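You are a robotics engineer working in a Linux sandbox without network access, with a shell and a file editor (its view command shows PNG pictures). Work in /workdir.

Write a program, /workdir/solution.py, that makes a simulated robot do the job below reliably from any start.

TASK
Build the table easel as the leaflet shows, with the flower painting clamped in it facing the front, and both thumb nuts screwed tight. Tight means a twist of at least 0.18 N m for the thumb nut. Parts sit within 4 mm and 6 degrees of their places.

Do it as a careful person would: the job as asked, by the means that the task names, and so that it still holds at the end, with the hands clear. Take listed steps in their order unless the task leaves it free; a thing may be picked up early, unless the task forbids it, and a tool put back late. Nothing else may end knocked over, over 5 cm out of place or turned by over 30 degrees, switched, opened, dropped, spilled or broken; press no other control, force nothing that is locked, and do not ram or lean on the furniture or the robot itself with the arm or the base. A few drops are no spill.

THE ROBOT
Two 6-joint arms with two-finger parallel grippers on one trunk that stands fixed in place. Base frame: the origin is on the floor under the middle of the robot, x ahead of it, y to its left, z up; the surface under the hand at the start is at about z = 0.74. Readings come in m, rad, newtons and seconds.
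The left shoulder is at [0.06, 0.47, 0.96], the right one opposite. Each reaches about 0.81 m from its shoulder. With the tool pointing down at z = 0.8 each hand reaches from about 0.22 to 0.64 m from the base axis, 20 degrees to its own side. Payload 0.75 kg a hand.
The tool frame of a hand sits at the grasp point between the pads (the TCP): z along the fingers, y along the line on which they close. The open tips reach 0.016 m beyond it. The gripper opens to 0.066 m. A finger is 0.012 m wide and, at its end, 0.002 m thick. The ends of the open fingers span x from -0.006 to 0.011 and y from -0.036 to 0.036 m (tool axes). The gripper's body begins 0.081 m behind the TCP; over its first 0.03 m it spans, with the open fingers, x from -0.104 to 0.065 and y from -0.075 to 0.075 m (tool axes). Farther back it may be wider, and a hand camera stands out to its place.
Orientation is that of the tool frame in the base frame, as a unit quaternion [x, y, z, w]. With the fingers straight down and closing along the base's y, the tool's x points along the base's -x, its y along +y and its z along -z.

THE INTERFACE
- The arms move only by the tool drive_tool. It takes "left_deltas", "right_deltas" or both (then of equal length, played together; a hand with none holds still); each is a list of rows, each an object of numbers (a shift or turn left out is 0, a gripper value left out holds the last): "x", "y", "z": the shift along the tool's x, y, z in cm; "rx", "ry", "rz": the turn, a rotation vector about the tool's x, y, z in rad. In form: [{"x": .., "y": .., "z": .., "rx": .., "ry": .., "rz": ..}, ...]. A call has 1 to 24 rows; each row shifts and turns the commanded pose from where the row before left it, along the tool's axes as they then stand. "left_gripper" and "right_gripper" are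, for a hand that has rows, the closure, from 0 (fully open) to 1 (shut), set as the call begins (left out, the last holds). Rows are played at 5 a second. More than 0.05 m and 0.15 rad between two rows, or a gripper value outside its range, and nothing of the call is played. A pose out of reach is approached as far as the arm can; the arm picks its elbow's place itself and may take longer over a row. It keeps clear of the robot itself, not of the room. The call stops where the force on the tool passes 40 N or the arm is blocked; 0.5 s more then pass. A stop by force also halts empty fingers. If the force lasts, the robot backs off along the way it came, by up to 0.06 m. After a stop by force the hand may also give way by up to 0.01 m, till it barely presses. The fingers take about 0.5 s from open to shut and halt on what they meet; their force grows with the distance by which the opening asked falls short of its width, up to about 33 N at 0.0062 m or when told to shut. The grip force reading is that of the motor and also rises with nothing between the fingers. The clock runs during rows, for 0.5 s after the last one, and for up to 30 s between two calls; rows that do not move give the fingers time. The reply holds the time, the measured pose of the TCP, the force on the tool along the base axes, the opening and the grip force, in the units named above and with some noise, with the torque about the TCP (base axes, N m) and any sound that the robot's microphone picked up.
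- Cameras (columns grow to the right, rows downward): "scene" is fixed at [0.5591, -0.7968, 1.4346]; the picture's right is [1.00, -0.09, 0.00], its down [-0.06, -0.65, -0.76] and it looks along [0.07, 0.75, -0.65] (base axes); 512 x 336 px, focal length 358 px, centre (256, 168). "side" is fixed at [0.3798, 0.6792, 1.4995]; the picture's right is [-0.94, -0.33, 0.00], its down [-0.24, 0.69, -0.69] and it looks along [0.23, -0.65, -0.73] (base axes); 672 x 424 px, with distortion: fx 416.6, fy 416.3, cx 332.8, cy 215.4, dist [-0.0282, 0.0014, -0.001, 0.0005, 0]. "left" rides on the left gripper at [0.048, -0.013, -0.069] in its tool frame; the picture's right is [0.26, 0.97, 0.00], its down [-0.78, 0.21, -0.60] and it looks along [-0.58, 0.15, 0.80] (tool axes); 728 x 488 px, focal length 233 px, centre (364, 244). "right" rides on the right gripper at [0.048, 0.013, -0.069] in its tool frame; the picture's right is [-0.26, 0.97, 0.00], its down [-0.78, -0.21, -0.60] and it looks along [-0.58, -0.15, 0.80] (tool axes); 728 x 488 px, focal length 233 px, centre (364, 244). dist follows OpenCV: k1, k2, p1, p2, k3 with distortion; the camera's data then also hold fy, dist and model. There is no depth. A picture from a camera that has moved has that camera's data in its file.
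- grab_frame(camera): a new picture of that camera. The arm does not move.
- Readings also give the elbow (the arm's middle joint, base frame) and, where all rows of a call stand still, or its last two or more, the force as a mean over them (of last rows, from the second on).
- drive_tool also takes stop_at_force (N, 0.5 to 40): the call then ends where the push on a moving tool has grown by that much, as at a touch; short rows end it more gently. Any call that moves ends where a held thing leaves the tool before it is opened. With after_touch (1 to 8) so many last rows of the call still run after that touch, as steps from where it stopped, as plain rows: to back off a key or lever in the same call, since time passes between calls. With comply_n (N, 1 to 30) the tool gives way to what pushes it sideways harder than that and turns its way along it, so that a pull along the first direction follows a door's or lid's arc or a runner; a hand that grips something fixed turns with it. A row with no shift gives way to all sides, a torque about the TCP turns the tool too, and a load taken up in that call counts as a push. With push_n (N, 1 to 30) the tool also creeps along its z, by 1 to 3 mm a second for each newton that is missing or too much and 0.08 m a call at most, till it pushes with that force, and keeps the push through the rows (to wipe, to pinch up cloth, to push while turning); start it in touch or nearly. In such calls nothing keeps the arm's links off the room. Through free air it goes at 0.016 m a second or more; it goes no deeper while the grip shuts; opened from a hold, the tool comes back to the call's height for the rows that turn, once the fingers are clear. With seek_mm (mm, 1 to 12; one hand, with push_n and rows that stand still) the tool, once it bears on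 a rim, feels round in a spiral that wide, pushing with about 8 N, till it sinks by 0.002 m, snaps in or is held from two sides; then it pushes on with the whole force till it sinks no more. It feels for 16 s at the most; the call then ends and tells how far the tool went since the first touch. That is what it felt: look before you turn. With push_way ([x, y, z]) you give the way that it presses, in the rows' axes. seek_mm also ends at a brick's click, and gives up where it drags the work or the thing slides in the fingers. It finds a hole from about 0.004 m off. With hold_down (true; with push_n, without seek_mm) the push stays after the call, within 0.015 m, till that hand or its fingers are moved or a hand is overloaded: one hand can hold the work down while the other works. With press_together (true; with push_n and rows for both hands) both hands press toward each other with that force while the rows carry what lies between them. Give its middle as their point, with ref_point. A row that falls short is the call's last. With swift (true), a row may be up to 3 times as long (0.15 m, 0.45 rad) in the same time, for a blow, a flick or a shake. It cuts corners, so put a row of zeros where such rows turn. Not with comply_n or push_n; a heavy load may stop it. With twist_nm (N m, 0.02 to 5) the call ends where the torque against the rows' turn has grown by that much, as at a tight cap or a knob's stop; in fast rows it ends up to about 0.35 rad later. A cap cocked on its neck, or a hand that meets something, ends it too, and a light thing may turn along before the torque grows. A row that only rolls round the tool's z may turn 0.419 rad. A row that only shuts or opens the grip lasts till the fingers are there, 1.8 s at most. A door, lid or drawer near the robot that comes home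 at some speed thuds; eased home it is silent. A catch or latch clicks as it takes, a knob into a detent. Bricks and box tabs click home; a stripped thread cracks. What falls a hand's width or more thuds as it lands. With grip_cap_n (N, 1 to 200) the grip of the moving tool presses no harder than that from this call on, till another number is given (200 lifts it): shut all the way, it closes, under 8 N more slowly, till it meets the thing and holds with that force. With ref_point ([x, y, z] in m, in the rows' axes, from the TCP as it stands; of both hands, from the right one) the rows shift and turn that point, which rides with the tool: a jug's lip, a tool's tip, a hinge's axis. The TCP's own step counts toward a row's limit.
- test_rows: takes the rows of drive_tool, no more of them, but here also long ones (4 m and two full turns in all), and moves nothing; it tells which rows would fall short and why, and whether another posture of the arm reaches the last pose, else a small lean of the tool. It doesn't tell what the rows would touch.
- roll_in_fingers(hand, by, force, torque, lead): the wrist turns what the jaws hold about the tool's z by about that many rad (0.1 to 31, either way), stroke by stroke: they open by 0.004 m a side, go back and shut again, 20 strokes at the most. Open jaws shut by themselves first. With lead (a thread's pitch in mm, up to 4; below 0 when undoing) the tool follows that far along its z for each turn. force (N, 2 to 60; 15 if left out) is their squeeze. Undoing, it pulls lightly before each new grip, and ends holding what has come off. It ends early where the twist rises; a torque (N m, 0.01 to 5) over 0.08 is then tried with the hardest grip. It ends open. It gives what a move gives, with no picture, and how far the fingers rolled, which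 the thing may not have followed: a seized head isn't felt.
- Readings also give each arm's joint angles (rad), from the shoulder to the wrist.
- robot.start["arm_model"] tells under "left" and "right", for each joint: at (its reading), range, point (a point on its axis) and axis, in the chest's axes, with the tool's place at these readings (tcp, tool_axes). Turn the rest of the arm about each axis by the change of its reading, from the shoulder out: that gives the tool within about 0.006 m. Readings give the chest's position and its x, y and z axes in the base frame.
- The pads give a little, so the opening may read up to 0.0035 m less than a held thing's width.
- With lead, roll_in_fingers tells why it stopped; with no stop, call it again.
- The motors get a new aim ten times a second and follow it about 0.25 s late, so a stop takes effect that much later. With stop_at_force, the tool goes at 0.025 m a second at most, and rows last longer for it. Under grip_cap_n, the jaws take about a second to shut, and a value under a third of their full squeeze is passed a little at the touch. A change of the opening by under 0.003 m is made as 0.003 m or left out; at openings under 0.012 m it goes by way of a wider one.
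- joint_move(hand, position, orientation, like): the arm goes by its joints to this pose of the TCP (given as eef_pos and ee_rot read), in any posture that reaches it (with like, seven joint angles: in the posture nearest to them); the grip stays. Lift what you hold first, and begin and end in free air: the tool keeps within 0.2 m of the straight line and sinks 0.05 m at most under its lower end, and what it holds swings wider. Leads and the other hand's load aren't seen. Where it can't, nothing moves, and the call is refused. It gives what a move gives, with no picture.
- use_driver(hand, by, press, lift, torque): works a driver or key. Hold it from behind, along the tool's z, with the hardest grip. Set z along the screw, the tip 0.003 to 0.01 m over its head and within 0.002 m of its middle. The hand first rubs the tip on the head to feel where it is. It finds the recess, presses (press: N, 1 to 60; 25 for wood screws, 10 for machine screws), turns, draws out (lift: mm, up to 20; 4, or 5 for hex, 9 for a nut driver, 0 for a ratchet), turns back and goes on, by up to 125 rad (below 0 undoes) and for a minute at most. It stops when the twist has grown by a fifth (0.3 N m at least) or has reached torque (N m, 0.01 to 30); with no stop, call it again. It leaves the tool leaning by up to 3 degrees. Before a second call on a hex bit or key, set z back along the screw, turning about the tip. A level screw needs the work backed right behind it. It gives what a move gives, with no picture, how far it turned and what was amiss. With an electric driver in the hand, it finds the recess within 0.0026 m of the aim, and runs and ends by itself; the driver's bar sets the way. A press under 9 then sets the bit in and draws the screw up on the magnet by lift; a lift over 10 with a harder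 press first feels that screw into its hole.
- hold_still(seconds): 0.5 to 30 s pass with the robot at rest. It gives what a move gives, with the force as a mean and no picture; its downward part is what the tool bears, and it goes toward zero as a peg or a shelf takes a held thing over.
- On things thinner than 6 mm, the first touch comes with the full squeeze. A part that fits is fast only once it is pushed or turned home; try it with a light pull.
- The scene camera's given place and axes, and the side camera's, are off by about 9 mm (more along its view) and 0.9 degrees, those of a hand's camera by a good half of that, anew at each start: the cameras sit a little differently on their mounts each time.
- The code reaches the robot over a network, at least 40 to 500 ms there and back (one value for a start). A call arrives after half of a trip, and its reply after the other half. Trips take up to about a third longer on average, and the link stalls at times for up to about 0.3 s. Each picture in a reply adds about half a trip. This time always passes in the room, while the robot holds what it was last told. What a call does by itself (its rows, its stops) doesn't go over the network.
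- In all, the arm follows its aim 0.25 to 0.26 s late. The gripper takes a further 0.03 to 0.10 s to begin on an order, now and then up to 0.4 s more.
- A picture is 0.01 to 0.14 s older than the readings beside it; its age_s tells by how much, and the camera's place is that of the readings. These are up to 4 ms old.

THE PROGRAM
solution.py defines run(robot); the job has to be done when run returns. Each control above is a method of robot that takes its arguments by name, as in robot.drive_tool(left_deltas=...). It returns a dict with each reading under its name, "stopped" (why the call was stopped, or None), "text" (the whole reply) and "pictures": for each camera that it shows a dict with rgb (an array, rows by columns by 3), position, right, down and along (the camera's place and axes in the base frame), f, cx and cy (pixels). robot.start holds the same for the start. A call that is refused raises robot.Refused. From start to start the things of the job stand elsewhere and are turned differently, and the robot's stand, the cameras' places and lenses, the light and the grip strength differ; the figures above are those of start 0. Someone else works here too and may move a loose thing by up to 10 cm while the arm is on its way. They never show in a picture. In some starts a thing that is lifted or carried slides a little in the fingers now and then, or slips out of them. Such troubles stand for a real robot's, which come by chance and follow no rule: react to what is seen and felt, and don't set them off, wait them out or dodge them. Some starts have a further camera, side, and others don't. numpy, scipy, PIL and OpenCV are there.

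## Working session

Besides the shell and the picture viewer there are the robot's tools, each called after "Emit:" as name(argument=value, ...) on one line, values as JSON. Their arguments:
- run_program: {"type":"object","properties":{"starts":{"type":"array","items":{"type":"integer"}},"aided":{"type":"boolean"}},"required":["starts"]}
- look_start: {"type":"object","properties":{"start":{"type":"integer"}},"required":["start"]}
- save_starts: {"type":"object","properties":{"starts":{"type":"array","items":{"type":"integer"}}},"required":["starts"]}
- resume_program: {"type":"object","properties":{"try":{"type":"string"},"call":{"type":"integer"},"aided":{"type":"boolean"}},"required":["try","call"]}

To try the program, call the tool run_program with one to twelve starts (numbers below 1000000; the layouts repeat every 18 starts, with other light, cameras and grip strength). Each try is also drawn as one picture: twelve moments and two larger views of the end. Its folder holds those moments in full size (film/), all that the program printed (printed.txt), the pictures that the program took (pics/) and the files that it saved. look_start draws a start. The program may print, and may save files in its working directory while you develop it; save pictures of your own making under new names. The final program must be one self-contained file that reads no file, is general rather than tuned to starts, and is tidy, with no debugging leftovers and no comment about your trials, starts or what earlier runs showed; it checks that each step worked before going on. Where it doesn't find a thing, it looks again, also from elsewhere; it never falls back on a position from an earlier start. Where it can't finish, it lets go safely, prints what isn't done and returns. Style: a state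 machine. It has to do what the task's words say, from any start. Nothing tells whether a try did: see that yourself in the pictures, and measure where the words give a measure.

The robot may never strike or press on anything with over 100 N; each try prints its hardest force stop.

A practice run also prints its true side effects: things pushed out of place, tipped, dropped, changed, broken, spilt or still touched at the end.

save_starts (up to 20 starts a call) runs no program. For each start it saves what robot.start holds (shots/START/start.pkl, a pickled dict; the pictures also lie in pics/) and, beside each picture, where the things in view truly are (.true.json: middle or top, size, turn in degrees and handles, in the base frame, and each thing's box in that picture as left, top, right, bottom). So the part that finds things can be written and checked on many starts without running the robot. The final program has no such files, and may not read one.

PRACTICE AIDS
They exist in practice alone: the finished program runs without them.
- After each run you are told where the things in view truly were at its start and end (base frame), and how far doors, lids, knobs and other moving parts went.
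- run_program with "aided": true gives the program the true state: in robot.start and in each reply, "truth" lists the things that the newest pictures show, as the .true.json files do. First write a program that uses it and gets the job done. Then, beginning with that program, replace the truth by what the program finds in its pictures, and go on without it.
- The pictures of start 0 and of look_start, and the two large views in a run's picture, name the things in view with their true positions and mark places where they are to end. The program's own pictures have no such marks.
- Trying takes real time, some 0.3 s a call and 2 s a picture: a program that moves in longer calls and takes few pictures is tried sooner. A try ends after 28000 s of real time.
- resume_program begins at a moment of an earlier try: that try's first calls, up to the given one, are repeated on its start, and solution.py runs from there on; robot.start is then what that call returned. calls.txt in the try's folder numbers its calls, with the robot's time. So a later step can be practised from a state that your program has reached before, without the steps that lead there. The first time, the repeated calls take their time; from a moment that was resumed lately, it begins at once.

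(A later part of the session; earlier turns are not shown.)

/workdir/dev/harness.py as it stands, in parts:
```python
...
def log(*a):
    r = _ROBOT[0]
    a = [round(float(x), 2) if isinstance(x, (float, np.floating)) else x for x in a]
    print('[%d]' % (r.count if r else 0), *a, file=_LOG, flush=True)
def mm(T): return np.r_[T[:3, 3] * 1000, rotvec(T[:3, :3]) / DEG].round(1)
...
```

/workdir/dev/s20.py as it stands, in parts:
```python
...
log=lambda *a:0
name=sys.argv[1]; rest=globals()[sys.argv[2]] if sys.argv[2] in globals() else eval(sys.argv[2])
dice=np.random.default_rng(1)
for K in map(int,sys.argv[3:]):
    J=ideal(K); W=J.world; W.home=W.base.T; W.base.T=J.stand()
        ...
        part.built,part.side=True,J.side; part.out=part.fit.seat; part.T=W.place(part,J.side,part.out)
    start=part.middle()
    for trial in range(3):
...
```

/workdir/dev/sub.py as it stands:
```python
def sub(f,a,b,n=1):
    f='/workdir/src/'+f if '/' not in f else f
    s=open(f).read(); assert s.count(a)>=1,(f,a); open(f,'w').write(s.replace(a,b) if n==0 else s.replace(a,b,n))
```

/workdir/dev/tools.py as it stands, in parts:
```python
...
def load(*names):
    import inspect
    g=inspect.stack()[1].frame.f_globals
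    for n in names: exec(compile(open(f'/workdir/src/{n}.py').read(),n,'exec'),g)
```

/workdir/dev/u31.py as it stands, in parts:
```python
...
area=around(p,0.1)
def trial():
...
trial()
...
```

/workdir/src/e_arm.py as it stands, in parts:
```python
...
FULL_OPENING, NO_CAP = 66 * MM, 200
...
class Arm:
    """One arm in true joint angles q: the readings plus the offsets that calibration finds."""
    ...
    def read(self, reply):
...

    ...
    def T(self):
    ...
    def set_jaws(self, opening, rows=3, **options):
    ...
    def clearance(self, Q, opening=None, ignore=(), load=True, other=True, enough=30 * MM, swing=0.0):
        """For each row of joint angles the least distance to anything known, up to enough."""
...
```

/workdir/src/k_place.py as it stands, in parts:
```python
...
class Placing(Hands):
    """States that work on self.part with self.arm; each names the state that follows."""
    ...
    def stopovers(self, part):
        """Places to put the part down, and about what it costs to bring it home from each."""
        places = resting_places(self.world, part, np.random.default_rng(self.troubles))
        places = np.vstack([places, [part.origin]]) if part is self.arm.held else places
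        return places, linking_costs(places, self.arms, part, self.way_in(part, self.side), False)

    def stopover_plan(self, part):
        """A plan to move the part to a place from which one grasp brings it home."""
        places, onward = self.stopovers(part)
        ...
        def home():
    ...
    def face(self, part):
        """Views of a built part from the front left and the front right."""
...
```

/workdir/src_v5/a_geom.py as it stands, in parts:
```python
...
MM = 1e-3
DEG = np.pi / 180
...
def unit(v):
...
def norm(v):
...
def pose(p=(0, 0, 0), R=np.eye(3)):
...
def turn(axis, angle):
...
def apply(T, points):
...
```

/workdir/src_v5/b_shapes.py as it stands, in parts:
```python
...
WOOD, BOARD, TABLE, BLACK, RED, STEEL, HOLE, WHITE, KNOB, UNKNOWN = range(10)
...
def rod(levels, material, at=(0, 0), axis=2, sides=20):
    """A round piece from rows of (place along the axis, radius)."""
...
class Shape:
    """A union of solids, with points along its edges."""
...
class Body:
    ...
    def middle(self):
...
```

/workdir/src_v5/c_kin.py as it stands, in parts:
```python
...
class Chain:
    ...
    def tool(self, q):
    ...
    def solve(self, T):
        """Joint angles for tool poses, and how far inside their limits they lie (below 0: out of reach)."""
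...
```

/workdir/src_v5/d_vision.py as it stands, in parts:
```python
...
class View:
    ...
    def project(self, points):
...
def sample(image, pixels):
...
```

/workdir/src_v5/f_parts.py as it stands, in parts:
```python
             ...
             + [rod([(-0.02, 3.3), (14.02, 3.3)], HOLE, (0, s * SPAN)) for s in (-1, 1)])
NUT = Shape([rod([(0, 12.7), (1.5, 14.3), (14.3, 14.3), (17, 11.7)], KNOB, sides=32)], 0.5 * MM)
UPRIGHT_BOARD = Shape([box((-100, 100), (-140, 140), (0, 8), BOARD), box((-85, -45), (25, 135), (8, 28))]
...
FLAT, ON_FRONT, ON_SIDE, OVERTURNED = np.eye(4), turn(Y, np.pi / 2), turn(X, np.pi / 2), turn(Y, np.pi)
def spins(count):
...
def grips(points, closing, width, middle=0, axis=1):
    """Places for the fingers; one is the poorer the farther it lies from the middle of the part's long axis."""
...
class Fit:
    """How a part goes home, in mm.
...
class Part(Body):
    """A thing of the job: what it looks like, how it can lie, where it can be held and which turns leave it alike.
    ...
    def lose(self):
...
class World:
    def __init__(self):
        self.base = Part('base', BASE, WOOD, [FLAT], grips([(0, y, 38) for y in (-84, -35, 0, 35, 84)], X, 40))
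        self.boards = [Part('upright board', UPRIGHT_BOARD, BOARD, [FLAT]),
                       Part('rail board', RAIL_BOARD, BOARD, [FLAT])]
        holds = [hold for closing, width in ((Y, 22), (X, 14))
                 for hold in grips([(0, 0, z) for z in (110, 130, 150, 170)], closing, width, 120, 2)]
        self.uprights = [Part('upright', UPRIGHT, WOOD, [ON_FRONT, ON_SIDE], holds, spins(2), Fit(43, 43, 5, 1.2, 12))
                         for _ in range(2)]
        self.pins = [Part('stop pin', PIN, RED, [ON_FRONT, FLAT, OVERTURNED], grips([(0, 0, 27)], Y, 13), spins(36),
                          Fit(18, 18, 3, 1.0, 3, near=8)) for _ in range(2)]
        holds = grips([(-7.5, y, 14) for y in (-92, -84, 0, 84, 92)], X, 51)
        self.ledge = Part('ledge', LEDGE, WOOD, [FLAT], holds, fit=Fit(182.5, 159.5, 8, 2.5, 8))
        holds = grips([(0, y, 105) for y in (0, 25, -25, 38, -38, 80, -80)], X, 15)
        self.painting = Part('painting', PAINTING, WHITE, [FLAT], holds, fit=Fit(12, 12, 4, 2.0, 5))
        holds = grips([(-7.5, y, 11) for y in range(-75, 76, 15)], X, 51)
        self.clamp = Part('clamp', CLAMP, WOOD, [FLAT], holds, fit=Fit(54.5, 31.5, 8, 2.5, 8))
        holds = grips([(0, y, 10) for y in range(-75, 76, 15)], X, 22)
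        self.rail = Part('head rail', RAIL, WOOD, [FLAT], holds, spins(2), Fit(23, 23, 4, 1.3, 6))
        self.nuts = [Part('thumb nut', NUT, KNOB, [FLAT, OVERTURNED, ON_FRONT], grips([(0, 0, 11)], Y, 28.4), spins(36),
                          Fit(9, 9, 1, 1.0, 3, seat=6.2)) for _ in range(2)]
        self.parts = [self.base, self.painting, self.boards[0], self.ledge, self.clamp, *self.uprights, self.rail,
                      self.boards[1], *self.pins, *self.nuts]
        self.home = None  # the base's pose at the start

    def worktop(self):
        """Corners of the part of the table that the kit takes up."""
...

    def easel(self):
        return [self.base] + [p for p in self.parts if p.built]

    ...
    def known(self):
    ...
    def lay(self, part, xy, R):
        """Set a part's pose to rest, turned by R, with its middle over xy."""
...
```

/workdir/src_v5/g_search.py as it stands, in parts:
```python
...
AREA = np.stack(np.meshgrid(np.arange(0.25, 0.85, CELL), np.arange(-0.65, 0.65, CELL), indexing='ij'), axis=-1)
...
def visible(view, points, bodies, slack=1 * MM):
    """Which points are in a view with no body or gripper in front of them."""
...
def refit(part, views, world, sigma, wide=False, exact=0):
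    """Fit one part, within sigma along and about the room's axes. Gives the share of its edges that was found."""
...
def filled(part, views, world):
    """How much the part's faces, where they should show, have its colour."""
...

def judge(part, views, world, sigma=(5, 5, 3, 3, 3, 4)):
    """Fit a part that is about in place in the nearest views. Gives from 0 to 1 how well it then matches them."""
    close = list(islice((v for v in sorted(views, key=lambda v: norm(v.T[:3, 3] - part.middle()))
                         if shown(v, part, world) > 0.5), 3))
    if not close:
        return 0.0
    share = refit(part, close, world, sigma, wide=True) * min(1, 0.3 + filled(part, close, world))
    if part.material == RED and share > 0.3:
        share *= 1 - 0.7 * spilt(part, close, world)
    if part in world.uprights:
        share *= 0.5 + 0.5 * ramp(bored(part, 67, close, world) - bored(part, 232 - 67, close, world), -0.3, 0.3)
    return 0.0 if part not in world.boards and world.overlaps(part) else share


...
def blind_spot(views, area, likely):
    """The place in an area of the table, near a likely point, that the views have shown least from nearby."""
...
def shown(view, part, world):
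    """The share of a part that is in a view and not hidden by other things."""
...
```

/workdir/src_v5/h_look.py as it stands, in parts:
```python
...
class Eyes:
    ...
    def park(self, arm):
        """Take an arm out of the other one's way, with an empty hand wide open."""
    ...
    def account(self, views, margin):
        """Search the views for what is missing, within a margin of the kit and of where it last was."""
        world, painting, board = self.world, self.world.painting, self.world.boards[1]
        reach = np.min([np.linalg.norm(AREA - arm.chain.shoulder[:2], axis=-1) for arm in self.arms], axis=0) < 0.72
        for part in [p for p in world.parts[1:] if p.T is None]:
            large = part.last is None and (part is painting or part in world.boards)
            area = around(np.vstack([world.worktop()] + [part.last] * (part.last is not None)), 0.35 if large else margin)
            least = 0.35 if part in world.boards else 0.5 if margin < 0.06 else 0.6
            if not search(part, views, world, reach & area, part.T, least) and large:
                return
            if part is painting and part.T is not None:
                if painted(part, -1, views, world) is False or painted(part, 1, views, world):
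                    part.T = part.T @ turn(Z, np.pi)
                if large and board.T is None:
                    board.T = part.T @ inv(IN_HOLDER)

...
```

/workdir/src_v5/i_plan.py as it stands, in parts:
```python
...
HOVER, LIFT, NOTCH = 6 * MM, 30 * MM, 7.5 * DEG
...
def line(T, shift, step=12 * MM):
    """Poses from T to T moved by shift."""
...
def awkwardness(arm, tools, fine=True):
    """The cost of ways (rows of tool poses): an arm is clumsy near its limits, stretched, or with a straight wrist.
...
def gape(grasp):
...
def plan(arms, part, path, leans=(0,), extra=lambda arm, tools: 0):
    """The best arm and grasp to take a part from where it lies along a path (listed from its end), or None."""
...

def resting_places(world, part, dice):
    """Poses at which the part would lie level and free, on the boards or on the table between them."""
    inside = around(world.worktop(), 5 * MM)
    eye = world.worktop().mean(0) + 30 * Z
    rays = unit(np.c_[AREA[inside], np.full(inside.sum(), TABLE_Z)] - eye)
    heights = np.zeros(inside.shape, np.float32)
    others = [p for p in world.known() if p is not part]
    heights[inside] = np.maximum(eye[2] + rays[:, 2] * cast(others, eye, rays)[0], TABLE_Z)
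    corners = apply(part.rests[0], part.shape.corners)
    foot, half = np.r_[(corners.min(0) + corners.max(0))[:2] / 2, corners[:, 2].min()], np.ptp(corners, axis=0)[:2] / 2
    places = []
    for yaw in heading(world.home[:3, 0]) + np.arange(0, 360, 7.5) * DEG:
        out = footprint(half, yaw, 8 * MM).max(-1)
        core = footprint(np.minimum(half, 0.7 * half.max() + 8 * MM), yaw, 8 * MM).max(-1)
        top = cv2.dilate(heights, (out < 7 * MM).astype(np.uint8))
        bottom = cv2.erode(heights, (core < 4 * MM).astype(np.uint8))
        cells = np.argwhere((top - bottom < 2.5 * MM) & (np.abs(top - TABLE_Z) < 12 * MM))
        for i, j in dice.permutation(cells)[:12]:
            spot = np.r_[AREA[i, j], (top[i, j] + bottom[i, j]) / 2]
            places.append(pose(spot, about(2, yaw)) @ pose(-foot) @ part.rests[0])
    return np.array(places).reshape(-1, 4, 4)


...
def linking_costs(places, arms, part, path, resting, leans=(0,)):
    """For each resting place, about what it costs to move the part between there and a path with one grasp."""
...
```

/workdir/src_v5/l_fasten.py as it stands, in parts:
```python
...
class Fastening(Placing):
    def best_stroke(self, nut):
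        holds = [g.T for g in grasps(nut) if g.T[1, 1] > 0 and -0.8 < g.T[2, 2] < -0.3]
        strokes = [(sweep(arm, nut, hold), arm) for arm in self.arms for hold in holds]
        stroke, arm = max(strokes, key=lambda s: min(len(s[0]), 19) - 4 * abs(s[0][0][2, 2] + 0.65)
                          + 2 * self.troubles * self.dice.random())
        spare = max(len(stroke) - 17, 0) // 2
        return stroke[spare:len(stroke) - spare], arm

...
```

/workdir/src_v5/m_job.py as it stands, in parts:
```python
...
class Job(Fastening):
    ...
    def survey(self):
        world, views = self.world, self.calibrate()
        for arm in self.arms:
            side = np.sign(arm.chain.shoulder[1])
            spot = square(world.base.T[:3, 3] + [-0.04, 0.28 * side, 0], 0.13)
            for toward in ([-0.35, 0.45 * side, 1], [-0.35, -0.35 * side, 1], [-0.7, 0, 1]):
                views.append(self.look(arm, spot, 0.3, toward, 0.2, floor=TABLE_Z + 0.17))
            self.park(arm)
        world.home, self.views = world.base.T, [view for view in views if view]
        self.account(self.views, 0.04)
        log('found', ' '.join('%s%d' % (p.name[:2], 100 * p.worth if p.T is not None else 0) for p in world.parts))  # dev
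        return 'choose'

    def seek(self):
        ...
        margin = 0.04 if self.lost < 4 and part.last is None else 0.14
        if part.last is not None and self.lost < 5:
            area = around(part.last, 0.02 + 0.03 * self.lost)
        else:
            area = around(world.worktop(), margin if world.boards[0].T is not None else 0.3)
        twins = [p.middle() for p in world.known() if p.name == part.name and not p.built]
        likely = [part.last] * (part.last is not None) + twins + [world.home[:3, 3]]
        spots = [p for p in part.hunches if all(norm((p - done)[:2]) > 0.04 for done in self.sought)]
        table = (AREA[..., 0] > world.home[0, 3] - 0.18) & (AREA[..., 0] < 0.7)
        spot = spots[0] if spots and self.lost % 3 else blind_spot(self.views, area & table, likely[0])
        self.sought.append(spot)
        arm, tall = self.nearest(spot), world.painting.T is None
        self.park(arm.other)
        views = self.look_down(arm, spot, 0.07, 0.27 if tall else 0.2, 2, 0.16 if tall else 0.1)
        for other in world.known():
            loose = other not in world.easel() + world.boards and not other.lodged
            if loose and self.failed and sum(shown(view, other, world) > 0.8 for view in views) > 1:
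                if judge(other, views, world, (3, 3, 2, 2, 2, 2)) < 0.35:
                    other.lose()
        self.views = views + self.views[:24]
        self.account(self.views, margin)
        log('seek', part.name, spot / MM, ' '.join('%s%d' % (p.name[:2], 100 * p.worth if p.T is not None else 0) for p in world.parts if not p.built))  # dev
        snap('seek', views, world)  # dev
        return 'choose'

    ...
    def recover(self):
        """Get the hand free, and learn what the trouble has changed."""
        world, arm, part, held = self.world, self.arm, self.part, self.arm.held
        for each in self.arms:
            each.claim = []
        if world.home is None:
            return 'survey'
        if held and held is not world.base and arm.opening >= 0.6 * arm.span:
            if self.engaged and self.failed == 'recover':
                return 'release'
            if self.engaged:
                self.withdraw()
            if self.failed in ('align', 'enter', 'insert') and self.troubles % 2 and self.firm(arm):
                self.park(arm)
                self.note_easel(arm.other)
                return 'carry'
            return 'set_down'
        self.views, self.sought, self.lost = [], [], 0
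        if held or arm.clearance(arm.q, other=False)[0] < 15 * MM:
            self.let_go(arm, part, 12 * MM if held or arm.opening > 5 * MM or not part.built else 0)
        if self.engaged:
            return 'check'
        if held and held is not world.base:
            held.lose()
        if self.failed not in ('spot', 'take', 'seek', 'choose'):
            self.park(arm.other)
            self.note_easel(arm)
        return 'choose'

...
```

```bash
cd /workdir && cat > /tmp/e1.py <<'E'
exec(open('/workdir/dev/sub.py').read())
sub('f_parts.py',"""NUT = Shape([rod([(0, 12.7), (1.5, 14.3), (14.3, 14.3), (17, 11.7)], KNOB, sides=32)], 0.5 * MM)""",
"""NUT = Shape([rod([(0, 12.7), (1.5, 14.3), (14.3, 14.3), (17, 11.7)], KNOB, sides=32),
             rod([(-0.02, 3), (1, 3)], HOLE)], 0.5 * MM)""")
sub('f_parts.py',"[FLAT, OVERTURNED, ON_FRONT], grips([(0, 0, 11)]","[FLAT, ON_FRONT], grips([(0, 0, 11)]")
sub('g_search.py',"""def judge(part, views""",'''def holed(nut, height, views, world):
    """Whether the nut's face so many mm above its foot has a hole in it; None if the views do not show that face."""
    circle = np.exp(1j * np.arange(8) * np.pi / 4)
    spots = np.r_[8.5 * circle, 2.5 * circle, 0]
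    points = apply(nut.T, np.c_[spots.real, spots.imag, np.full(len(spots), height)] * MM)
    values = []
    for view in views:
        facing = unit(view.T[:3, 3] - points[-1]) @ unit(points[-1] - nut.middle())
        if facing > 0.25 and visible(view, points, world.known(), 3 * MM).all():
            light = sample(view.image, view.project(points)[0][None])[0, :, 0]
            values.append(light[8:].min() / (np.percentile(light[:8], 25) + 1))
    log('  holed', height, np.round(values, 2).tolist())  # dev
    return bool(min(values) < 0.55) if values else None


def judge(part, views''')
sub('g_search.py',"""    if part in world.uprights:
        share *=""","""    if part in world.nuts and share > 0.3:
        below, above = (holed(part, height, close, world) for height in (0, 17))
        if above or below is False:
            part.T = part.T @ pose(Z * 17 * MM) @ OVERTURNED
            share = refit(part, close, world, sigma) * min(1, 0.3 + filled(part, close, world))
        share += 0.15 * bool(below or above)
    if part in world.uprights:
        share *=""")
E
python /tmp/e1.py && python dev/u31.py 2>&1 | grep -v "^[-0-9.]* \[5[2-6]" | head -60
```

```text
[1038]   holed 0 []
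[1038]   holed 17 [0.6399999856948853, 0.15000000596046448]
[1038]   holed 0 [0.09000000357627869, 0.0]
[1038]   holed 17 []
1.0 [ 490.  -142.5] 765 0.51 [ 485.  -144.6  761.7] 0.75 [ 484.7 -144.6  761.8] 157.28894665461218
1.0 [487.5 -77.5] 749 0.16 [477.6 -72.2 753.5] 0.05 [475.7 -66.8 753.9] 1.5402769550070974
0.0 [ 487.5 -145. ] 770 0.22 [ 476.5 -143.2  772.9] 0.29 [ 475.9 -143.1  774.4] 102.21601977075784
[1038]   holed 0 [1.0, 1.7899999618530273]
[1038]   holed 17 []
[1038]   holed 0 []
[1038]   holed 17 [1.0199999809265137, 1.850000023841858]
0.0 [ 487.5 -145. ] 770 0.47 [ 485.6 -144.4  762.5] 0.50 [ 481.3 -144.8  767.6] 54.740612366604665
[ 498.1 -231.4  740.1   -0.    -0.2   -1.6]
0.8971807628524047 [ 504.7 -229.1  739.9   -0.2    0.2   -3.7]
[1038]   holed 0 []
[1038]   holed 17 [0.27000001072883606, 0.17000000178813934]
[1038]   holed 0 [0.07000000029802322, 0.0, 0.0]
[1038]   holed 17 []
1.0 [ 492.5 -142.5] 756 0.56 [ 483.2 -144.5  761.8] 0.78 [ 484.4 -144.1  761.8] 158.3261197581121
1.0 [490.  -77.5] 756 0.10 [477.3 -73.  754.9] 0.06 [475.2 -69.  755.3] 7.600789746119165
[1038]   holed 0 [1.0499999523162842, 1.059999942779541]
[1038]   holed 17 []
[1038]   holed 0 []
[1038]   holed 17 [1.059999942779541]
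0.0 [ 485. -145.] 762 0.36 [ 486.3 -145.6  758.9] 0.42 [ 487.7 -145.8  756.9] 68.8294849068426
[1038]   holed 0 [0.9800000190734863, 1.9600000381469727]
[1038]   holed 17 []
[1038]   holed 0 []
[1038]   holed 17 [0.9700000286102295, 1.4500000476837158]
0.0 [ 485. -145.] 762 0.46 [ 485.7 -144.2  762.4] 0.55 [ 483.8 -145.2  763.5] 55.565526979737676
```

```bash
cd /workdir && cat > /tmp/e2.py <<'E'
exec(open('/workdir/dev/sub.py').read())
sub('i_plan.py','''def resting_places(world, part, dice):
    """Poses at which the part would lie level and free, on the boards or on the table between them."""''',
'''def resting_places(world, part, rest, dice):
    """Poses at which the part would lie level and free, on the boards or on the table between them."""''')
sub('i_plan.py',"corners = apply(part.rests[0], part.shape.corners)","corners = apply(rest, part.shape.corners)")
sub('i_plan.py',"@ pose(-foot) @ part.rests[0])","@ pose(-foot) @ rest)")
sub('k_place.py','''        """Places to put the part down, and about what it costs to bring it home from each."""
        places = resting_places(self.world, part, np.random.default_rng(self.troubles))
''','''        """Places to put the part down, and about what it costs to bring it home from each.

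        A nut that has turned over is righted by way of its side.
        """
        rest = ON_FRONT if part in self.world.nuts and part.T[2, 2] < -0.4 else part.rests[0]
        places = resting_places(self.world, part, rest, np.random.default_rng(self.troubles))
''')
sub('m_job.py','''        for other in world.known():
            loose = other not in world.easel() + world.boards and not other.lodged
            if loose and self.failed and sum(shown(view, other, world) > 0.8 for view in views) > 1:
                if judge(other, views, world, (3, 3, 2, 2, 2, 2)) < 0.35:
                    other.lose()
''','''        for other in [p for p in world.known() if self.failed and p not in world.easel() and not p.lodged]:
            before = other.T
            if other in world.boards:
                other.T = other.T if judge(other, views, world, (6, 6, 1, 0.5, 0.5, 2)) > 0.6 else before
            elif sum(shown(view, other, world) > 0.8 for view in views) > 1:
                if judge(other, views, world, (3, 3, 2, 2, 2, 2)) < 0.35:
                    other.lose()
''')
sub('m_job.py','''        if self.failed not in ('spot', 'take', 'seek', 'choose'):
            self.park(arm.other)
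''','''        self.park(arm)
        if self.failed not in ('spot', 'take', 'seek', 'choose'):
            self.park(arm.other)
''')
E
python /tmp/e2.py; grep -n "other.T = other.T" src/m_job.py; timeout 500 python dev/s20.py "thumb nut" OVERTURNED 0 7 4
```

```text
65:                other.T = other.T if judge(other, views, world, (6, 6, 1, 0.5, 0.5, 2)) > 0.6 else before
0 [ 520. -203.] direct inf None stopover inf 7s
0 [ 484. -305.] direct 38.8 right stopover 11.9 9s
0 [ 582. -141.] direct inf None stopover 11.9 8s
7 [419. -89.] direct inf None stopover 12.1 11s
7 [ 391. -258.] direct inf None stopover 12.1 10s
7 [ 433. -152.] direct inf None stopover 11.9 11s
4 [ 440. -244.] direct inf None stopover 12.0 9s
4 [ 443. -246.] direct inf None stopover 12.0 9s
4 [ 471. -168.] direct inf None stopover 13.5 9s
```

```bash
cd /workdir && cat > /tmp/e3.py <<'E'
exec(open('/workdir/dev/sub.py').read())
sub('m_job.py','''                other.T = other.T if judge(other, views, world, (6, 6, 1, 0.5, 0.5, 2)) > 0.6 else before
''','''                if judge(other, views, world, (6, 6, 1, 0.5, 0.5, 2)) < 0.6:
                    other.T = before
''')
sub('k_place.py','''        A nut that has turned over is righted by way of its side.
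        """
        rest = ON_FRONT if part''','''        A nut that has turned over is righted by way of its side, onto which it tips the last few degrees by itself.
        """
        rest = turn(Y, 102 * DEG) if part''')
E
python /tmp/e3.py; timeout 500 python dev/s20.py "thumb nut" OVERTURNED 0 7 4
```

```text
0 [ 520. -203.] direct inf None stopover inf 6s
0 [ 484. -305.] direct 38.8 right stopover 11.0 15s
0 [ 582. -141.] direct inf None stopover 11.0 11s
7 [419. -89.] direct inf None stopover 10.5 15s
7 [ 391. -258.] direct inf None stopover 10.5 14s
7 [ 433. -152.] direct inf None stopover 10.5 12s
4 [ 440. -244.] direct inf None stopover 11.3 15s
4 [ 443. -246.] direct inf None stopover 11.3 15s
4 [ 471. -168.] direct inf None stopover 11.4 10s
```

```bash
cd /workdir && cat > dev/s21.py <<'E'
exec(open('/workdir/dev/s20.py').read().split("    start=part")[0].replace("name=sys.argv[1]; rest=globals()[sys.argv[2]] if sys.argv[2] in globals() else eval(sys.argv[2])","name='thumb nut'; rest=OVERTURNED").replace("sys.argv[3:]","['7']"))
W.lay(part,np.array([0.433,-0.152]),rest[:3,:3]); print(part.middle())
places,onward=J.stopovers(part); hither=linking_costs(places,J.arms,part,line(part.T,Z*LIFT,LIFT),True,part.leans)
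for k in np.argsort(onward+hither)[:4]:
    cost,(arm,g,pick,place)=plan(J.arms,part,line(places[k],Z*LIFT,LIFT),part.leans)
    A=part.T@part.alike[pick]@g.T; B=places[k]@part.alike[place]@g.T
    print(mm(places[k]),onward[k],hither[k],cost,arm.side)
    for T in (A,B): print('   el %.0f xz %.2f yz %.2f'%(np.arcsin(-T[2,2])/DEG,T[2,0],T[2,1]),arm.chain.solve(T)[0]/DEG,awkwardness(arm,np.array([T,T])),arm.clearance(arm.chain.solve(T)[0],gape(g),[part])/MM)
E
python dev/s21.py
```

```text
[ 0.4 -0.2  0.8]
[ 442.4 -208.1  765.   -20.   100.5   16.2] 0.013806457662181923 9.537152031510967 12.138316051999581 right
   el 60 xz 0.50 yz -0.00 [ 51.3  54.4  65.9 -25.9  77.8 -49. ] 0.0 [-0.6]
   el 42 xz -0.74 yz -0.00 [  39.6   31.8  125.5 -151.2   27.   165.5] 0.7410400800014094 [6.4]
[ 427.4 -243.1  765.   -20.   100.5   16.2] 0.013806457662181923 9.537152031510967 11.28253392495857 right
   el 67 xz 0.38 yz -0.00 [ 49.1  50.6  70.9 -20.7  71.1 -52. ] 0.0 [-0.3]
   el 34 xz -0.81 yz -0.17 [  40.    33.5  134.4 -153.8   44.9  161.8] 0.0 [3.8]
[ 449.9 -198.1  765.   -20.   100.5   16.2] 0.013806457662181923 9.537152031510967 11.700930533838276 right
   el 60 xz 0.50 yz 0.00 [27.7 45.  85.5 36.6 56.8 65.1] 0.0 [-0.6]
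   el 42 xz -0.74 yz 0.00 [  40.1   32.8  122.8 -148.6   25.6  163.2] 0.1472668102328516 [6.4]
[ 434.9 -255.6  765.   -20.   100.5   16.2] 0.013806457662181923 9.537152031510967 11.282533924958521 right
   el 67 xz 0.38 yz -0.00 [ 49.1  50.6  70.9 -20.7  71.1 -52. ] 0.0 [-0.3]
   el 34 xz -0.81 yz -0.17 [  37.    33.4  134.8 -157.4   44.9  162.7] 0.0 [3.8]
```

```bash
cd /workdir && cat > /tmp/e4.py <<'E'
exec(open('/workdir/dev/sub.py').read())
sub('f_parts.py','''        self.nuts = [Part('thumb nut', NUT, KNOB, [FLAT, ON_FRONT], grips([(0, 0, 11)], Y, 28.4), spins(36),
                          Fit(9, 9, 1, 1.0, 3, seat=6.2)) for _ in range(2)]''',
'''        holds = grips([(0, 0, 11), (0, 0, 6)], Y, 28.4, 11, 2)
        self.nuts = [Part('thumb nut', NUT, KNOB, [FLAT, ON_FRONT], holds, spins(36), Fit(9, 9, 1, 1.0, 3, seat=6.2))
                     for _ in range(2)]''')
sub('l_fasten.py',"if g.T[1, 1] > 0 and -0.8","if g.cost == 0 and g.T[1, 1] > 0 and -0.8")
sub('h_look.py','''        reach = np.min([np.linalg.norm(AREA - arm.chain.shoulder[:2], axis=-1) for arm in self.arms], axis=0) < 0.72
''','''        reach = np.min([np.linalg.norm(AREA - arm.chain.shoulder[:2], axis=-1) for arm in self.arms], axis=0) < 0.72
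        reach &= world.table()
''')
sub('m_job.py','''        table = (AREA[..., 0] > world.home[0, 3] - 0.18) & (AREA[..., 0] < 0.7)
''','''        table = world.table() & (AREA[..., 0] < 0.7)
''')
sub('f_parts.py','''    def easel(self):''','''    def table(self):
        """A mask of the cells that lie behind the table's near edge."""
        return AREA[..., 0] > self.home[0, 3] - 0.18

    def easel(self):''')
E
python /tmp/e4.py; timeout 500 python dev/s20.py "thumb nut" OVERTURNED 0 7;  python - <<'E'
import json,glob
for K in range(18):
    t=json.load(open(sorted(glob.glob(f'/workdir/shots/{K}/pics/*scene*.true.json'))[0])); t=t['things'] if isinstance(t,dict) else t
    b=[x for x in t if x['name']=='easel base'][0]
    kit=[x for x in t if x['name'] in('upright','stop pin','ledge','clamp','head rail','thumb nut','upright board','rail board') or 'painting' in x['name']]
    m=min(kit,key=lambda x:x['centre'][0]); print(K,b['centre'][0],m['name'],round(m['centre'][0]-b['centre'][0],3),end=' | ')
E
```

```text
0 [ 520. -203.] direct inf None stopover 8.6 16s
0 [ 484. -305.] direct 38.8 right stopover 1.2 16s
0 [ 582. -141.] direct inf None stopover 1.0 12s
7 [419. -89.] direct inf None stopover 1.2 21s
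7 [ 391. -258.] direct inf None stopover 1.5 16s
7 [ 433. -152.] direct inf None stopover 1.5 16s
0 0.594 stop pin -0.14 | 1 0.594 stop pin -0.136 | 2 0.594 stop pin -0.161 | 3 0.594 thumb nut -0.132 | 4 0.544 stop pin -0.147 | 5 0.544 stop pin -0.147 | 6 0.594 stop pin -0.158 | 7 0.494 stop pin -0.154 | 8 0.494 stop pin -0.149 | 9 0.594 thumb nut -0.124 | 10 0.494 thumb nut -0.135 | 11 0.544 stop pin -0.145 | 12 0.544 stop pin -0.144 | 13 0.594 stop pin -0.15 | 14 0.594 stop pin -0.146 | 15 0.544 stop pin -0.153 | 16 0.594 stop pin -0.148 | 17 0.544 stop pin -0.145 | 
```

```bash
cd /workdir && cat > /tmp/e5.py <<'E'
exec(open('/workdir/dev/sub.py').read())
sub('f_parts.py','''    def table(self):
        """A mask of the cells that lie behind the table's near edge."""
        return AREA[..., 0] > self.home[0, 3] - 0.18

''','')
sub('f_parts.py','''        self.home = None  # the base's pose at the start
''','''        self.home = None  # the base's pose at the start
        self.table = None  # a mask of the cells behind the table's near edge
''')
sub('h_look.py','''        reach &= world.table()
''','')
sub('h_look.py',"reach & area, part.T","world.table & reach & area, part.T")
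sub('m_job.py','''        table = world.table() & (AREA[..., 0] < 0.7)
        spot = spots[0] if spots and self.lost % 3 else blind_spot(self.views, area & table, likely[0])''',
'''        area &= world.table & (AREA[..., 0] < 0.7)
        spot = spots[0] if spots and self.lost % 3 else blind_spot(self.views, area, likely[0])''')
sub('m_job.py','''        world.home, self.views = world.base.T, [view for view in views if view]
''','''        world.home, self.views = world.base.T, [view for view in views if view]
        world.table = AREA[..., 0] > world.home[0, 3] - 0.18
''')
E
python /tmp/e5.py
cat >> dev/harness.py <<'E'
        if E.world.table is None and E.world.home is not None: E.world.table = AREA[..., 0] > E.world.home[0, 3] - 0.18
E
cat > dev/drops.py <<'E'
# dev only: let parts fall in mid-carry, to exercise the recovery
_P_DROP = {'upright': 0.25, 'stop pin': 0.25, 'ledge': 0.6, 'clamp': 0.6, 'head rail': 0.6, 'thumb nut': 0.5, 'painting': 0}
_carry, _follow, _DROP = Placing.carry, Arm.follow, {}
def _dropping_carry(s):
    step = 10 - len(s.steps); done = s.__dict__.setdefault('dropped', [])
    if step not in done:
        done.append(step); dice = np.random.default_rng([step, int(1e4 * abs(s.robot.start['left_eef_pos'][0])), int(10 * s.left.time)])
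        if dice.random() < _P_DROP[s.part.name]: _DROP[s.arm.side] = s.part.origin[2, 3] + dice.uniform(0.035, 0.17), dice.uniform(0.15, 0.8)
    try: return _carry(s)
    finally: _DROP.clear()
def _dropping_follow(s, path, *a, **k):
    if s.held and s.side in _DROP:
        z, share = _DROP.pop(s.side); path = np.array(path); zs = (s.chain.tool(path) @ s.grip)[:, 2, 3]
        n = int(np.argmax(zs >= z)) if zs.max() >= z else int(share * len(path))
        _follow(s, path[:n + 1])
        log('DROP', s.held.name, 'at', s.held.middle() / MM, 'height', (s.held.T[2, 3] - s.held.origin[2, 3]) / MM)
        s.set_jaws(min(s.opening + 7 * MM, FULL_OPENING), 1); s.set_jaws(0, 3)
        path = path[min(n + 1, len(path) - 1):]
    return _follow(s, path, *a, **k)
Placing.carry, Arm.follow = _dropping_carry, _dropping_follow
E
echo "25" > dev/stop.txt; dev/build.sh dev/drops.py dev/main.py
```

```text
2739 solution.py
```

Emit:
run_program(starts=[300,301,302,303,304,305,306,307], aided=true)

```text
start 300: the program ran to its end; ended at 2968 s after 1351 calls; force stops 0; side effects: none; picture: runs/057_start300/film.png
truly, at the start (base frame, m): easel upright middle [0.516, -0.196, 0.763], turned -178.0 degrees; stop pin middle [0.4, -0.057, 0.757], turned -5.0 degrees; easel upright middle [0.58, -0.194, 0.763], turned -178.0 degrees; stop pin middle [0.455, -0.237, 0.765], turned -160.0 degrees; easel ledge middle [0.428, 0.352, 0.761], turned -96.0 degrees; flower painting middle [0.623, 0.333, 0.808], turned -96.0 degrees; canvas clamp middle [0.508, 0.344, 0.757], turned -96.0 degrees; head rail middle [0.574, 0.337, 0.755], turned -96.0 degrees; thumb nut middle [0.437, -0.189, 0.756], turned 115.0 degrees; thumb nut middle [0.425, -0.29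, 0.756], turned 18.0 degrees; upright board middle [0.508, -0.196, 0.754], turned -88.0 degrees; rail board middle [0.519, 0.343, 0.754], turned -96.0 degrees; easel base middle [0.544, 0.095, 0.765], turned -90.0 degrees; violet bottle cap middle [0.681, -0.034, 0.746], turned -21.0 degrees
truly, at the end (base frame, m): easel upright middle [0.5, 0.131, 0.875], turned -66.0 degrees; stop pin middle [0.494, 0.128, 0.815], turned 113.0 degrees; easel upright middle [0.548, 0.021, 0.875], turned -67.0 degrees; stop pin middle [0.542, 0.019, 0.815], turned 101.0 degrees; easel ledge middle [0.518, 0.073, 0.834], turned -66.0 degrees; flower painting middle [0.508, 0.068, 0.895], turned -66.0 degrees; canvas clamp middle [0.517, 0.073, 0.958], turned -66.0 degrees; head rail middle [0.525, 0.076, 0.987], turned -66.0 degrees; thumb nut middle [0.548, 0.021, 1.002], turned 67.0 degrees; thumb nut middle [0.5, 0.131, 1.002], turned 74.0 degrees; rail board middle [0.519, 0.343, 0.754], turned -96.0 degrees; upright board middle [0.508, -0.196, 0.754], turned -88.0 degrees; cork ring middle [0.694, 0.325, 0.744], turned 90.0 degrees; cork ring middle [0.709, 0.405, 0.744], turned 90.0 degrees; easel base middle [0.52, 0.074, 0.765], turned -66.0 degrees
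carry: the stop pin has left the fingers
carry: the ledge has left the fingers
carry: the clamp has left the fingers
The easel is built and both thumb nuts are tight.

start 301: the program ran to its end; ended at 581 s after 177 calls; force stops 0; side effects: none; picture: runs/057_start301/film.png
truly, at the start (base frame, m): easel upright middle [0.551, -0.219, 0.763], turned 178.0 degrees; stop pin middle [0.444, -0.34, 0.765], turned 129.0 degrees; easel upright middle [0.615, -0.222, 0.763], turned 178.0 degrees; stop pin middle [0.507, -0.426, 0.746], turned 1.0 degrees; easel ledge middle [0.474, 0.314, 0.761], turned -98.0 degrees; flower painting middle [0.668, 0.287, 0.808], turned -98.0 degrees; canvas clamp middle [0.555, 0.303, 0.757], turned -98.0 degrees; head rail middle [0.623, 0.342, 0.755], turned 87.0 degrees; thumb nut middle [0.495, -0.229, 0.756], turned 105.0 degrees; thumb nut middle [0.481, -0.284, 0.756], turned -33.0 degrees; easel base middle [0.594, 0.045, 0.765], turned -90.0 degrees; rail board middle [0.565, 0.302, 0.754], turned -98.0 degrees; upright board middle [0.543, -0.219, 0.754], turned -92.0 degrees; violet print cap middle [0.759, 0.185, 0.746], turned -90.0 degrees; cork ring middle [0.744, 0.275, 0.744], turned 90.0 degrees
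truly, at the end (base frame, m): easel upright middle [0.551, -0.219, 0.763], turned 178.0 degrees; stop pin middle [0.444, -0.34, 0.765], turned 129.0 degrees; easel upright middle [0.615, -0.222, 0.763], turned 178.0 degrees; stop pin middle [0.507, -0.426, 0.746], turned 1.0 degrees; easel ledge middle [0.474, 0.314, 0.761], turned -98.0 degrees; flower painting middle [0.668, 0.287, 0.808], turned -98.0 degrees; canvas clamp middle [0.555, 0.303, 0.757], turned -98.0 degrees; head rail middle [0.623, 0.342, 0.755], turned 87.0 degrees; thumb nut middle [0.495, -0.229, 0.756], turned 105.0 degrees; thumb nut middle [0.481, -0.284, 0.756], turned -33.0 degrees; rail board middle [0.565, 0.302, 0.754], turned -98.0 degrees; upright board middle [0.543, -0.219, 0.754], turned -92.0 degrees
The stop pin is nowhere to be found.
Not done: place the upright, place the upright, place the stop pin, place the stop pin, place the ledge, place the painting, place the clamp, place the head rail, place the thumb nut, place the thumb nut, tighten a thumb nut, tighten a thumb nut

start 302: the program ran to its end; ended at 1064 s after 420 calls; force stops 0; side effects: easel pin1 on the floor; picture: runs/057_start302/film.png
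truly, at the start (base frame, m): easel upright middle [0.553, -0.296, 0.763], turned -177.0 degrees; stop pin middle [0.521, -0.293, 0.754], turned 43.0 degrees; easel upright middle [0.617, -0.293, 0.763], turned -177.0 degrees; stop pin middle [0.448, -0.244, 0.765], turned 172.0 degrees; easel ledge middle [0.487, 0.232, 0.761], turned 82.0 degrees; flower painting middle [0.687, 0.278, 0.808], turned -87.0 degrees; canvas clamp middle [0.572, 0.273, 0.757], turned -87.0 degrees; head rail middle [0.638, 0.276, 0.755], turned -87.0 degrees; thumb nut middle [0.489, -0.343, 0.756], turned -130.0 degrees; thumb nut middle [0.488, -0.392, 0.756], turned 93.0 degrees; upright board middle [0.545, -0.296, 0.754], turned -87.0 degrees; easel base middle [0.594, -0.005, 0.765], turned -90.0 degrees
truly, at the end (base frame, m): easel upright middle [0.595, -0.043, 0.875], turned 116.0 degrees; stop pin middle [0.351, -0.215, 0.017], turned 12.0 degrees; easel upright middle [0.542, 0.065, 0.875], turned -64.0 degrees; stop pin middle [0.449, -0.136, 0.747], turned -96.0 degrees; easel ledge middle [0.487, 0.232, 0.761], turned 82.0 degrees; flower painting middle [0.687, 0.278, 0.808], turned -87.0 degrees; canvas clamp middle [0.572, 0.273, 0.757], turned -87.0 degrees; head rail middle [0.638, 0.276, 0.755], turned -87.0 degrees; thumb nut middle [0.489, -0.343, 0.756], turned -130.0 degrees; thumb nut middle [0.488, -0.392, 0.756], turned 93.0 degrees; upright board middle [0.545, -0.296, 0.754], turned -87.0 degrees; rail board middle [0.582, 0.273, 0.754], turned -87.0 degrees
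carry: the upright has left the fingers
carry: the stop pin has left the fingers
The stop pin is nowhere to be found.
Not done: place the stop pin, place the stop pin, place the ledge, place the painting, place the clamp, place the head rail, place the thumb nut, place the thumb nut, tighten a thumb nut, tighten a thumb nut

start 303: the program ran to its end; ended at 4269 s after 1831 calls; force stops 0; side effects: none; picture: runs/057_start303/film.png
truly, at the start (base frame, m): easel upright middle [0.493, -0.327, 0.763], turned 177.0 degrees; stop pin middle [0.391, -0.244, 0.765], turned -105.0 degrees; easel upright middle [0.557, -0.33, 0.763], turned 177.0 degrees; stop pin middle [0.604, -0.399, 0.757], turned -4.0 degrees; easel ledge middle [0.433, 0.174, 0.761], turned 95.0 degrees; flower painting middle [0.625, 0.207, 0.808], turned -89.0 degrees; canvas clamp middle [0.51, 0.204, 0.757], turned -89.0 degrees; head rail middle [0.588, 0.231, 0.755], turned 94.0 degrees; thumb nut middle [0.422, -0.347, 0.756], turned 87.0 degrees; thumb nut middle [0.434, -0.416, 0.756], turned -33.0 degrees; upright board middle [0.485, -0.326, 0.754], turned -93.0 degrees; easel base middle [0.544, -0.055, 0.765], turned -90.0 degrees; rail board middle [0.521, 0.204, 0.754], turned -89.0 degrees; violet bottle cap middle [0.681, -0.184, 0.746], turned -21.0 degrees; violet print cap middle [0.709, 0.085, 0.746], turned -90.0 degrees; cork ring middle [0.694, 0.175, 0.744], turned 90.0 degrees
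truly, at the end (base frame, m): easel upright middle [0.56, -0.085, 0.876], turned -69.0 degrees; stop pin middle [0.554, -0.087, 0.815], turned -70.0 degrees; easel upright middle [0.517, 0.026, 0.876], turned -68.0 degrees; stop pin middle [0.51, 0.024, 0.815], turned 114.0 degrees; easel ledge middle [0.531, -0.032, 0.834], turned -68.0 degrees; flower painting middle [0.522, -0.036, 0.895], turned -69.0 degrees; canvas clamp middle [0.532, -0.032, 0.958], turned -68.0 degrees; head rail middle [0.539, -0.029, 0.987], turned 111.0 degrees; thumb nut middle [0.561, -0.084, 1.002], turned -7.0 degrees; thumb nut middle [0.517, 0.027, 1.002], turned 30.0 degrees; upright board middle [0.485, -0.326, 0.754], turned -93.0 degrees; rail board middle [0.521, 0.204, 0.754], turned -89.0 degrees
carry: the upright has left the fingers
carry: the clamp has left the fingers
carry: the thumb nut has left the fingers
press_pin: the right arm was stopped on its way: right hand out of reach, approached as far as the arm can
The easel is built and both thumb nuts are tight.

start 304: the program ran to its end; ended at 963 s after 400 calls; force stops 0; side effects: easel pin2 on the floor; picture: runs/057_start304/film.png
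truly, at the start (base frame, m): easel upright middle [0.554, -0.351, 0.763], turned -177.0 degrees; stop pin middle [0.515, -0.235, 0.755], turned -90.0 degrees; easel upright middle [0.618, -0.347, 0.763], turned -177.0 degrees; stop pin middle [0.446, -0.409, 0.757], turned 127.0 degrees; easel ledge middle [0.46, 0.316, 0.761], turned -72.0 degrees; flower painting middle [0.675, 0.248, 0.808], turned -87.0 degrees; canvas clamp middle [0.56, 0.241, 0.757], turned -87.0 degrees; head rail middle [0.626, 0.245, 0.755], turned -87.0 degrees; thumb nut middle [0.482, -0.352, 0.756], turned 73.0 degrees; thumb nut middle [0.508, -0.473, 0.756], turned -125.0 degrees; upright board middle [0.546, -0.351, 0.754], turned -87.0 degrees; easel base middle [0.594, -0.055, 0.765], turned -90.0 degrees
truly, at the end (base frame, m): easel upright middle [0.538, 0.014, 0.875], turned -66.0 degrees; stop pin middle [0.515, -0.235, 0.755], turned -90.0 degrees; easel upright middle [0.586, -0.096, 0.875], turned -66.0 degrees; stop pin middle [0.402, -0.408, 0.007], turned 113.0 degrees; easel ledge middle [0.46, 0.316, 0.761], turned -72.0 degrees; flower painting middle [0.675, 0.248, 0.808], turned -87.0 degrees; canvas clamp middle [0.56, 0.241, 0.757], turned -87.0 degrees; head rail middle [0.626, 0.245, 0.755], turned -87.0 degrees; thumb nut middle [0.483, -0.352, 0.756], turned 73.0 degrees; thumb nut middle [0.509, -0.473, 0.756], turned -125.0 degrees; upright board middle [0.547, -0.351, 0.754], turned -86.0 degrees; rail board middle [0.571, 0.242, 0.754], turned -87.0 degrees
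carry: the stop pin has left the fingers
The stop pin is nowhere to be found.
Not done: place the stop pin, place the stop pin, place the ledge, place the painting, place the clamp, place the head rail, place the thumb nut, place the thumb nut, tighten a thumb nut, tighten a thumb nut

start 305: the program ran to its end; ended at 3187 s after 1389 calls; force stops 0; side effects: none; picture: runs/057_start305/film.png
truly, at the start (base frame, m): easel upright middle [0.515, -0.232, 0.763], turned 178.0 degrees; stop pin middle [0.446, -0.212, 0.765], turned 174.0 degrees; easel upright middle [0.579, -0.234, 0.763], turned 178.0 degrees; stop pin middle [0.399, -0.279, 0.757], turned -80.0 degrees; easel ledge middle [0.433, 0.303, 0.761], turned -93.0 degrees; flower painting middle [0.629, 0.291, 0.808], turned -93.0 degrees; canvas clamp middle [0.514, 0.298, 0.757], turned -93.0 degrees; head rail middle [0.581, 0.294, 0.755], turned -93.0 degrees; thumb nut middle [0.452, -0.302, 0.756], turned -138.0 degrees; thumb nut middle [0.441, -0.367, 0.756], turned 104.0 degrees; upright board middle [0.507, -0.231, 0.754], turned -92.0 degrees; easel base middle [0.544, 0.045, 0.765], turned -90.0 degrees; rail board middle [0.525, 0.298, 0.754], turned -93.0 degrees
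truly, at the end (base frame, m): easel upright middle [0.514, 0.099, 0.876], turned -70.0 degrees; stop pin middle [0.549, -0.015, 0.815], turned 126.0 degrees; easel upright middle [0.555, -0.013, 0.876], turned -70.0 degrees; stop pin middle [0.509, 0.097, 0.815], turned -67.0 degrees; easel ledge middle [0.528, 0.041, 0.834], turned -70.0 degrees; flower painting middle [0.517, 0.038, 0.895], turned -70.0 degrees; canvas clamp middle [0.527, 0.04, 0.958], turned -70.0 degrees; head rail middle [0.534, 0.043, 0.987], turned -70.0 degrees; thumb nut middle [0.554, -0.013, 1.002], turned 118.0 degrees; thumb nut middle [0.513, 0.099, 1.002], turned -35.0 degrees; rail board middle [0.525, 0.298, 0.754], turned -93.0 degrees; upright board middle [0.507, -0.231, 0.754], turned -92.0 degrees; cork ring middle [0.709, 0.355, 0.744], turned 90.0 degrees; cork ring middle [0.694, 0.275, 0.744], turned 90.0 degrees
carry: the stop pin has left the fingers
carry: the stop pin has left the fingers
take: the clamp is no longer where it was
carry: the head rail has left the fingers
carry: the thumb nut has left the fingers
The easel is built and both thumb nuts are tight.

start 306: the program ran to its end; ended at 3508 s after 1566 calls; force stops 0; side effects: easel post2 was dropped, not set down; easel ledge was dropped, not set down; easel clamp was dropped, not set down; picture: runs/057_start306/film.png
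truly, at the start (base frame, m): easel upright middle [0.557, -0.282, 0.763], turned -180.0 degrees; stop pin middle [0.454, -0.152, 0.765], turned 72.0 degrees; easel upright middle [0.621, -0.281, 0.763], turned -180.0 degrees; stop pin middle [0.51, -0.133, 0.757], turned 164.0 degrees; easel ledge middle [0.478, 0.291, 0.761], turned -93.0 degrees; flower painting middle [0.674, 0.28, 0.808], turned -93.0 degrees; canvas clamp middle [0.559, 0.286, 0.757], turned -93.0 degrees; head rail middle [0.625, 0.283, 0.755], turned -93.0 degrees; thumb nut middle [0.487, -0.307, 0.756], turned 90.0 degrees; thumb nut middle [0.507, -0.417, 0.756], turned 84.0 degrees; rail board middle [0.57, 0.286, 0.754], turned -93.0 degrees; easel base middle [0.594, -0.005, 0.765], turned -90.0 degrees; upright board middle [0.549, -0.281, 0.754], turned -90.0 degrees; cork ring middle [0.744, 0.225, 0.744], turned 90.0 degrees; violet print cap middle [0.759, 0.135, 0.746], turned -90.0 degrees
truly, at the end (base frame, m): easel upright middle [0.552, 0.069, 0.875], turned -70.0 degrees; stop pin middle [0.586, -0.046, 0.815], turned 108.0 degrees; easel upright middle [0.592, -0.044, 0.875], turned -70.0 degrees; stop pin middle [0.546, 0.067, 0.815], turned -60.0 degrees; easel ledge middle [0.565, 0.01, 0.834], turned -70.0 degrees; flower painting middle [0.556, 0.008, 0.895], turned -70.0 degrees; canvas clamp middle [0.565, 0.01, 0.958], turned -70.0 degrees; head rail middle [0.573, 0.013, 0.987], turned 110.0 degrees; thumb nut middle [0.593, -0.043, 1.002], turned 161.0 degrees; thumb nut middle [0.552, 0.069, 1.002], turned 61.0 degrees; upright board middle [0.549, -0.281, 0.754], turned -89.0 degrees; rail board middle [0.57, 0.286, 0.754], turned -93.0 degrees
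carry: the upright has left the fingers
carry: the ledge has left the fingers
carry: the clamp has left the fingers
carry: the head rail has left the fingers
carry: the thumb nut has left the fingers
The easel is built and both thumb nuts are tight.

start 307: the program ran to its end; ended at 2848 s after 1342 calls; force stops 0; side effects: none; picture: runs/057_start307/film.png
truly, at the start (base frame, m): easel upright middle [0.556, -0.3, 0.763], turned -176.0 degrees; stop pin middle [0.501, -0.166, 0.765], turned -100.0 degrees; easel upright middle [0.619, -0.296, 0.763], turned -176.0 degrees; stop pin middle [0.458, -0.159, 0.757], turned 137.0 degrees; easel ledge middle [0.47, 0.279, 0.761], turned -88.0 degrees; flower painting middle [0.666, 0.285, 0.808], turned -88.0 degrees; canvas clamp middle [0.551, 0.281, 0.757], turned -88.0 degrees; head rail middle [0.617, 0.283, 0.755], turned -88.0 degrees; thumb nut middle [0.494, -0.31, 0.756], turned -108.0 degrees; thumb nut middle [0.498, -0.427, 0.756], turned 2.0 degrees; easel base middle [0.594, -0.005, 0.765], turned -90.0 degrees; rail board middle [0.561, 0.282, 0.754], turned -88.0 degrees; upright board middle [0.548, -0.3, 0.754], turned -86.0 degrees
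truly, at the end (base frame, m): easel upright middle [0.544, 0.064, 0.875], turned -65.0 degrees; stop pin middle [0.538, 0.061, 0.815], turned -67.0 degrees; easel upright middle [0.595, -0.045, 0.875], turned -65.0 degrees; stop pin middle [0.589, -0.047, 0.815], turned 116.0 degrees; easel ledge middle [0.563, 0.006, 0.834], turned -65.0 degrees; flower painting middle [0.554, 0.002, 0.895], turned -65.0 degrees; canvas clamp middle [0.563, 0.006, 0.958], turned -65.0 degrees; head rail middle [0.569, 0.01, 0.987], turned -65.0 degrees; thumb nut middle [0.595, -0.045, 1.002], turned -146.0 degrees; thumb nut middle [0.544, 0.064, 1.002], turned -72.0 degrees; upright board middle [0.547, -0.3, 0.754], turned -86.0 degrees; rail board middle [0.561, 0.282, 0.754], turned -88.0 degrees
carry: the stop pin has left the fingers
carry: the clamp has left the fingers
carry: the thumb nut has left the fingers
The easel is built and both thumb nuts are tight.
```

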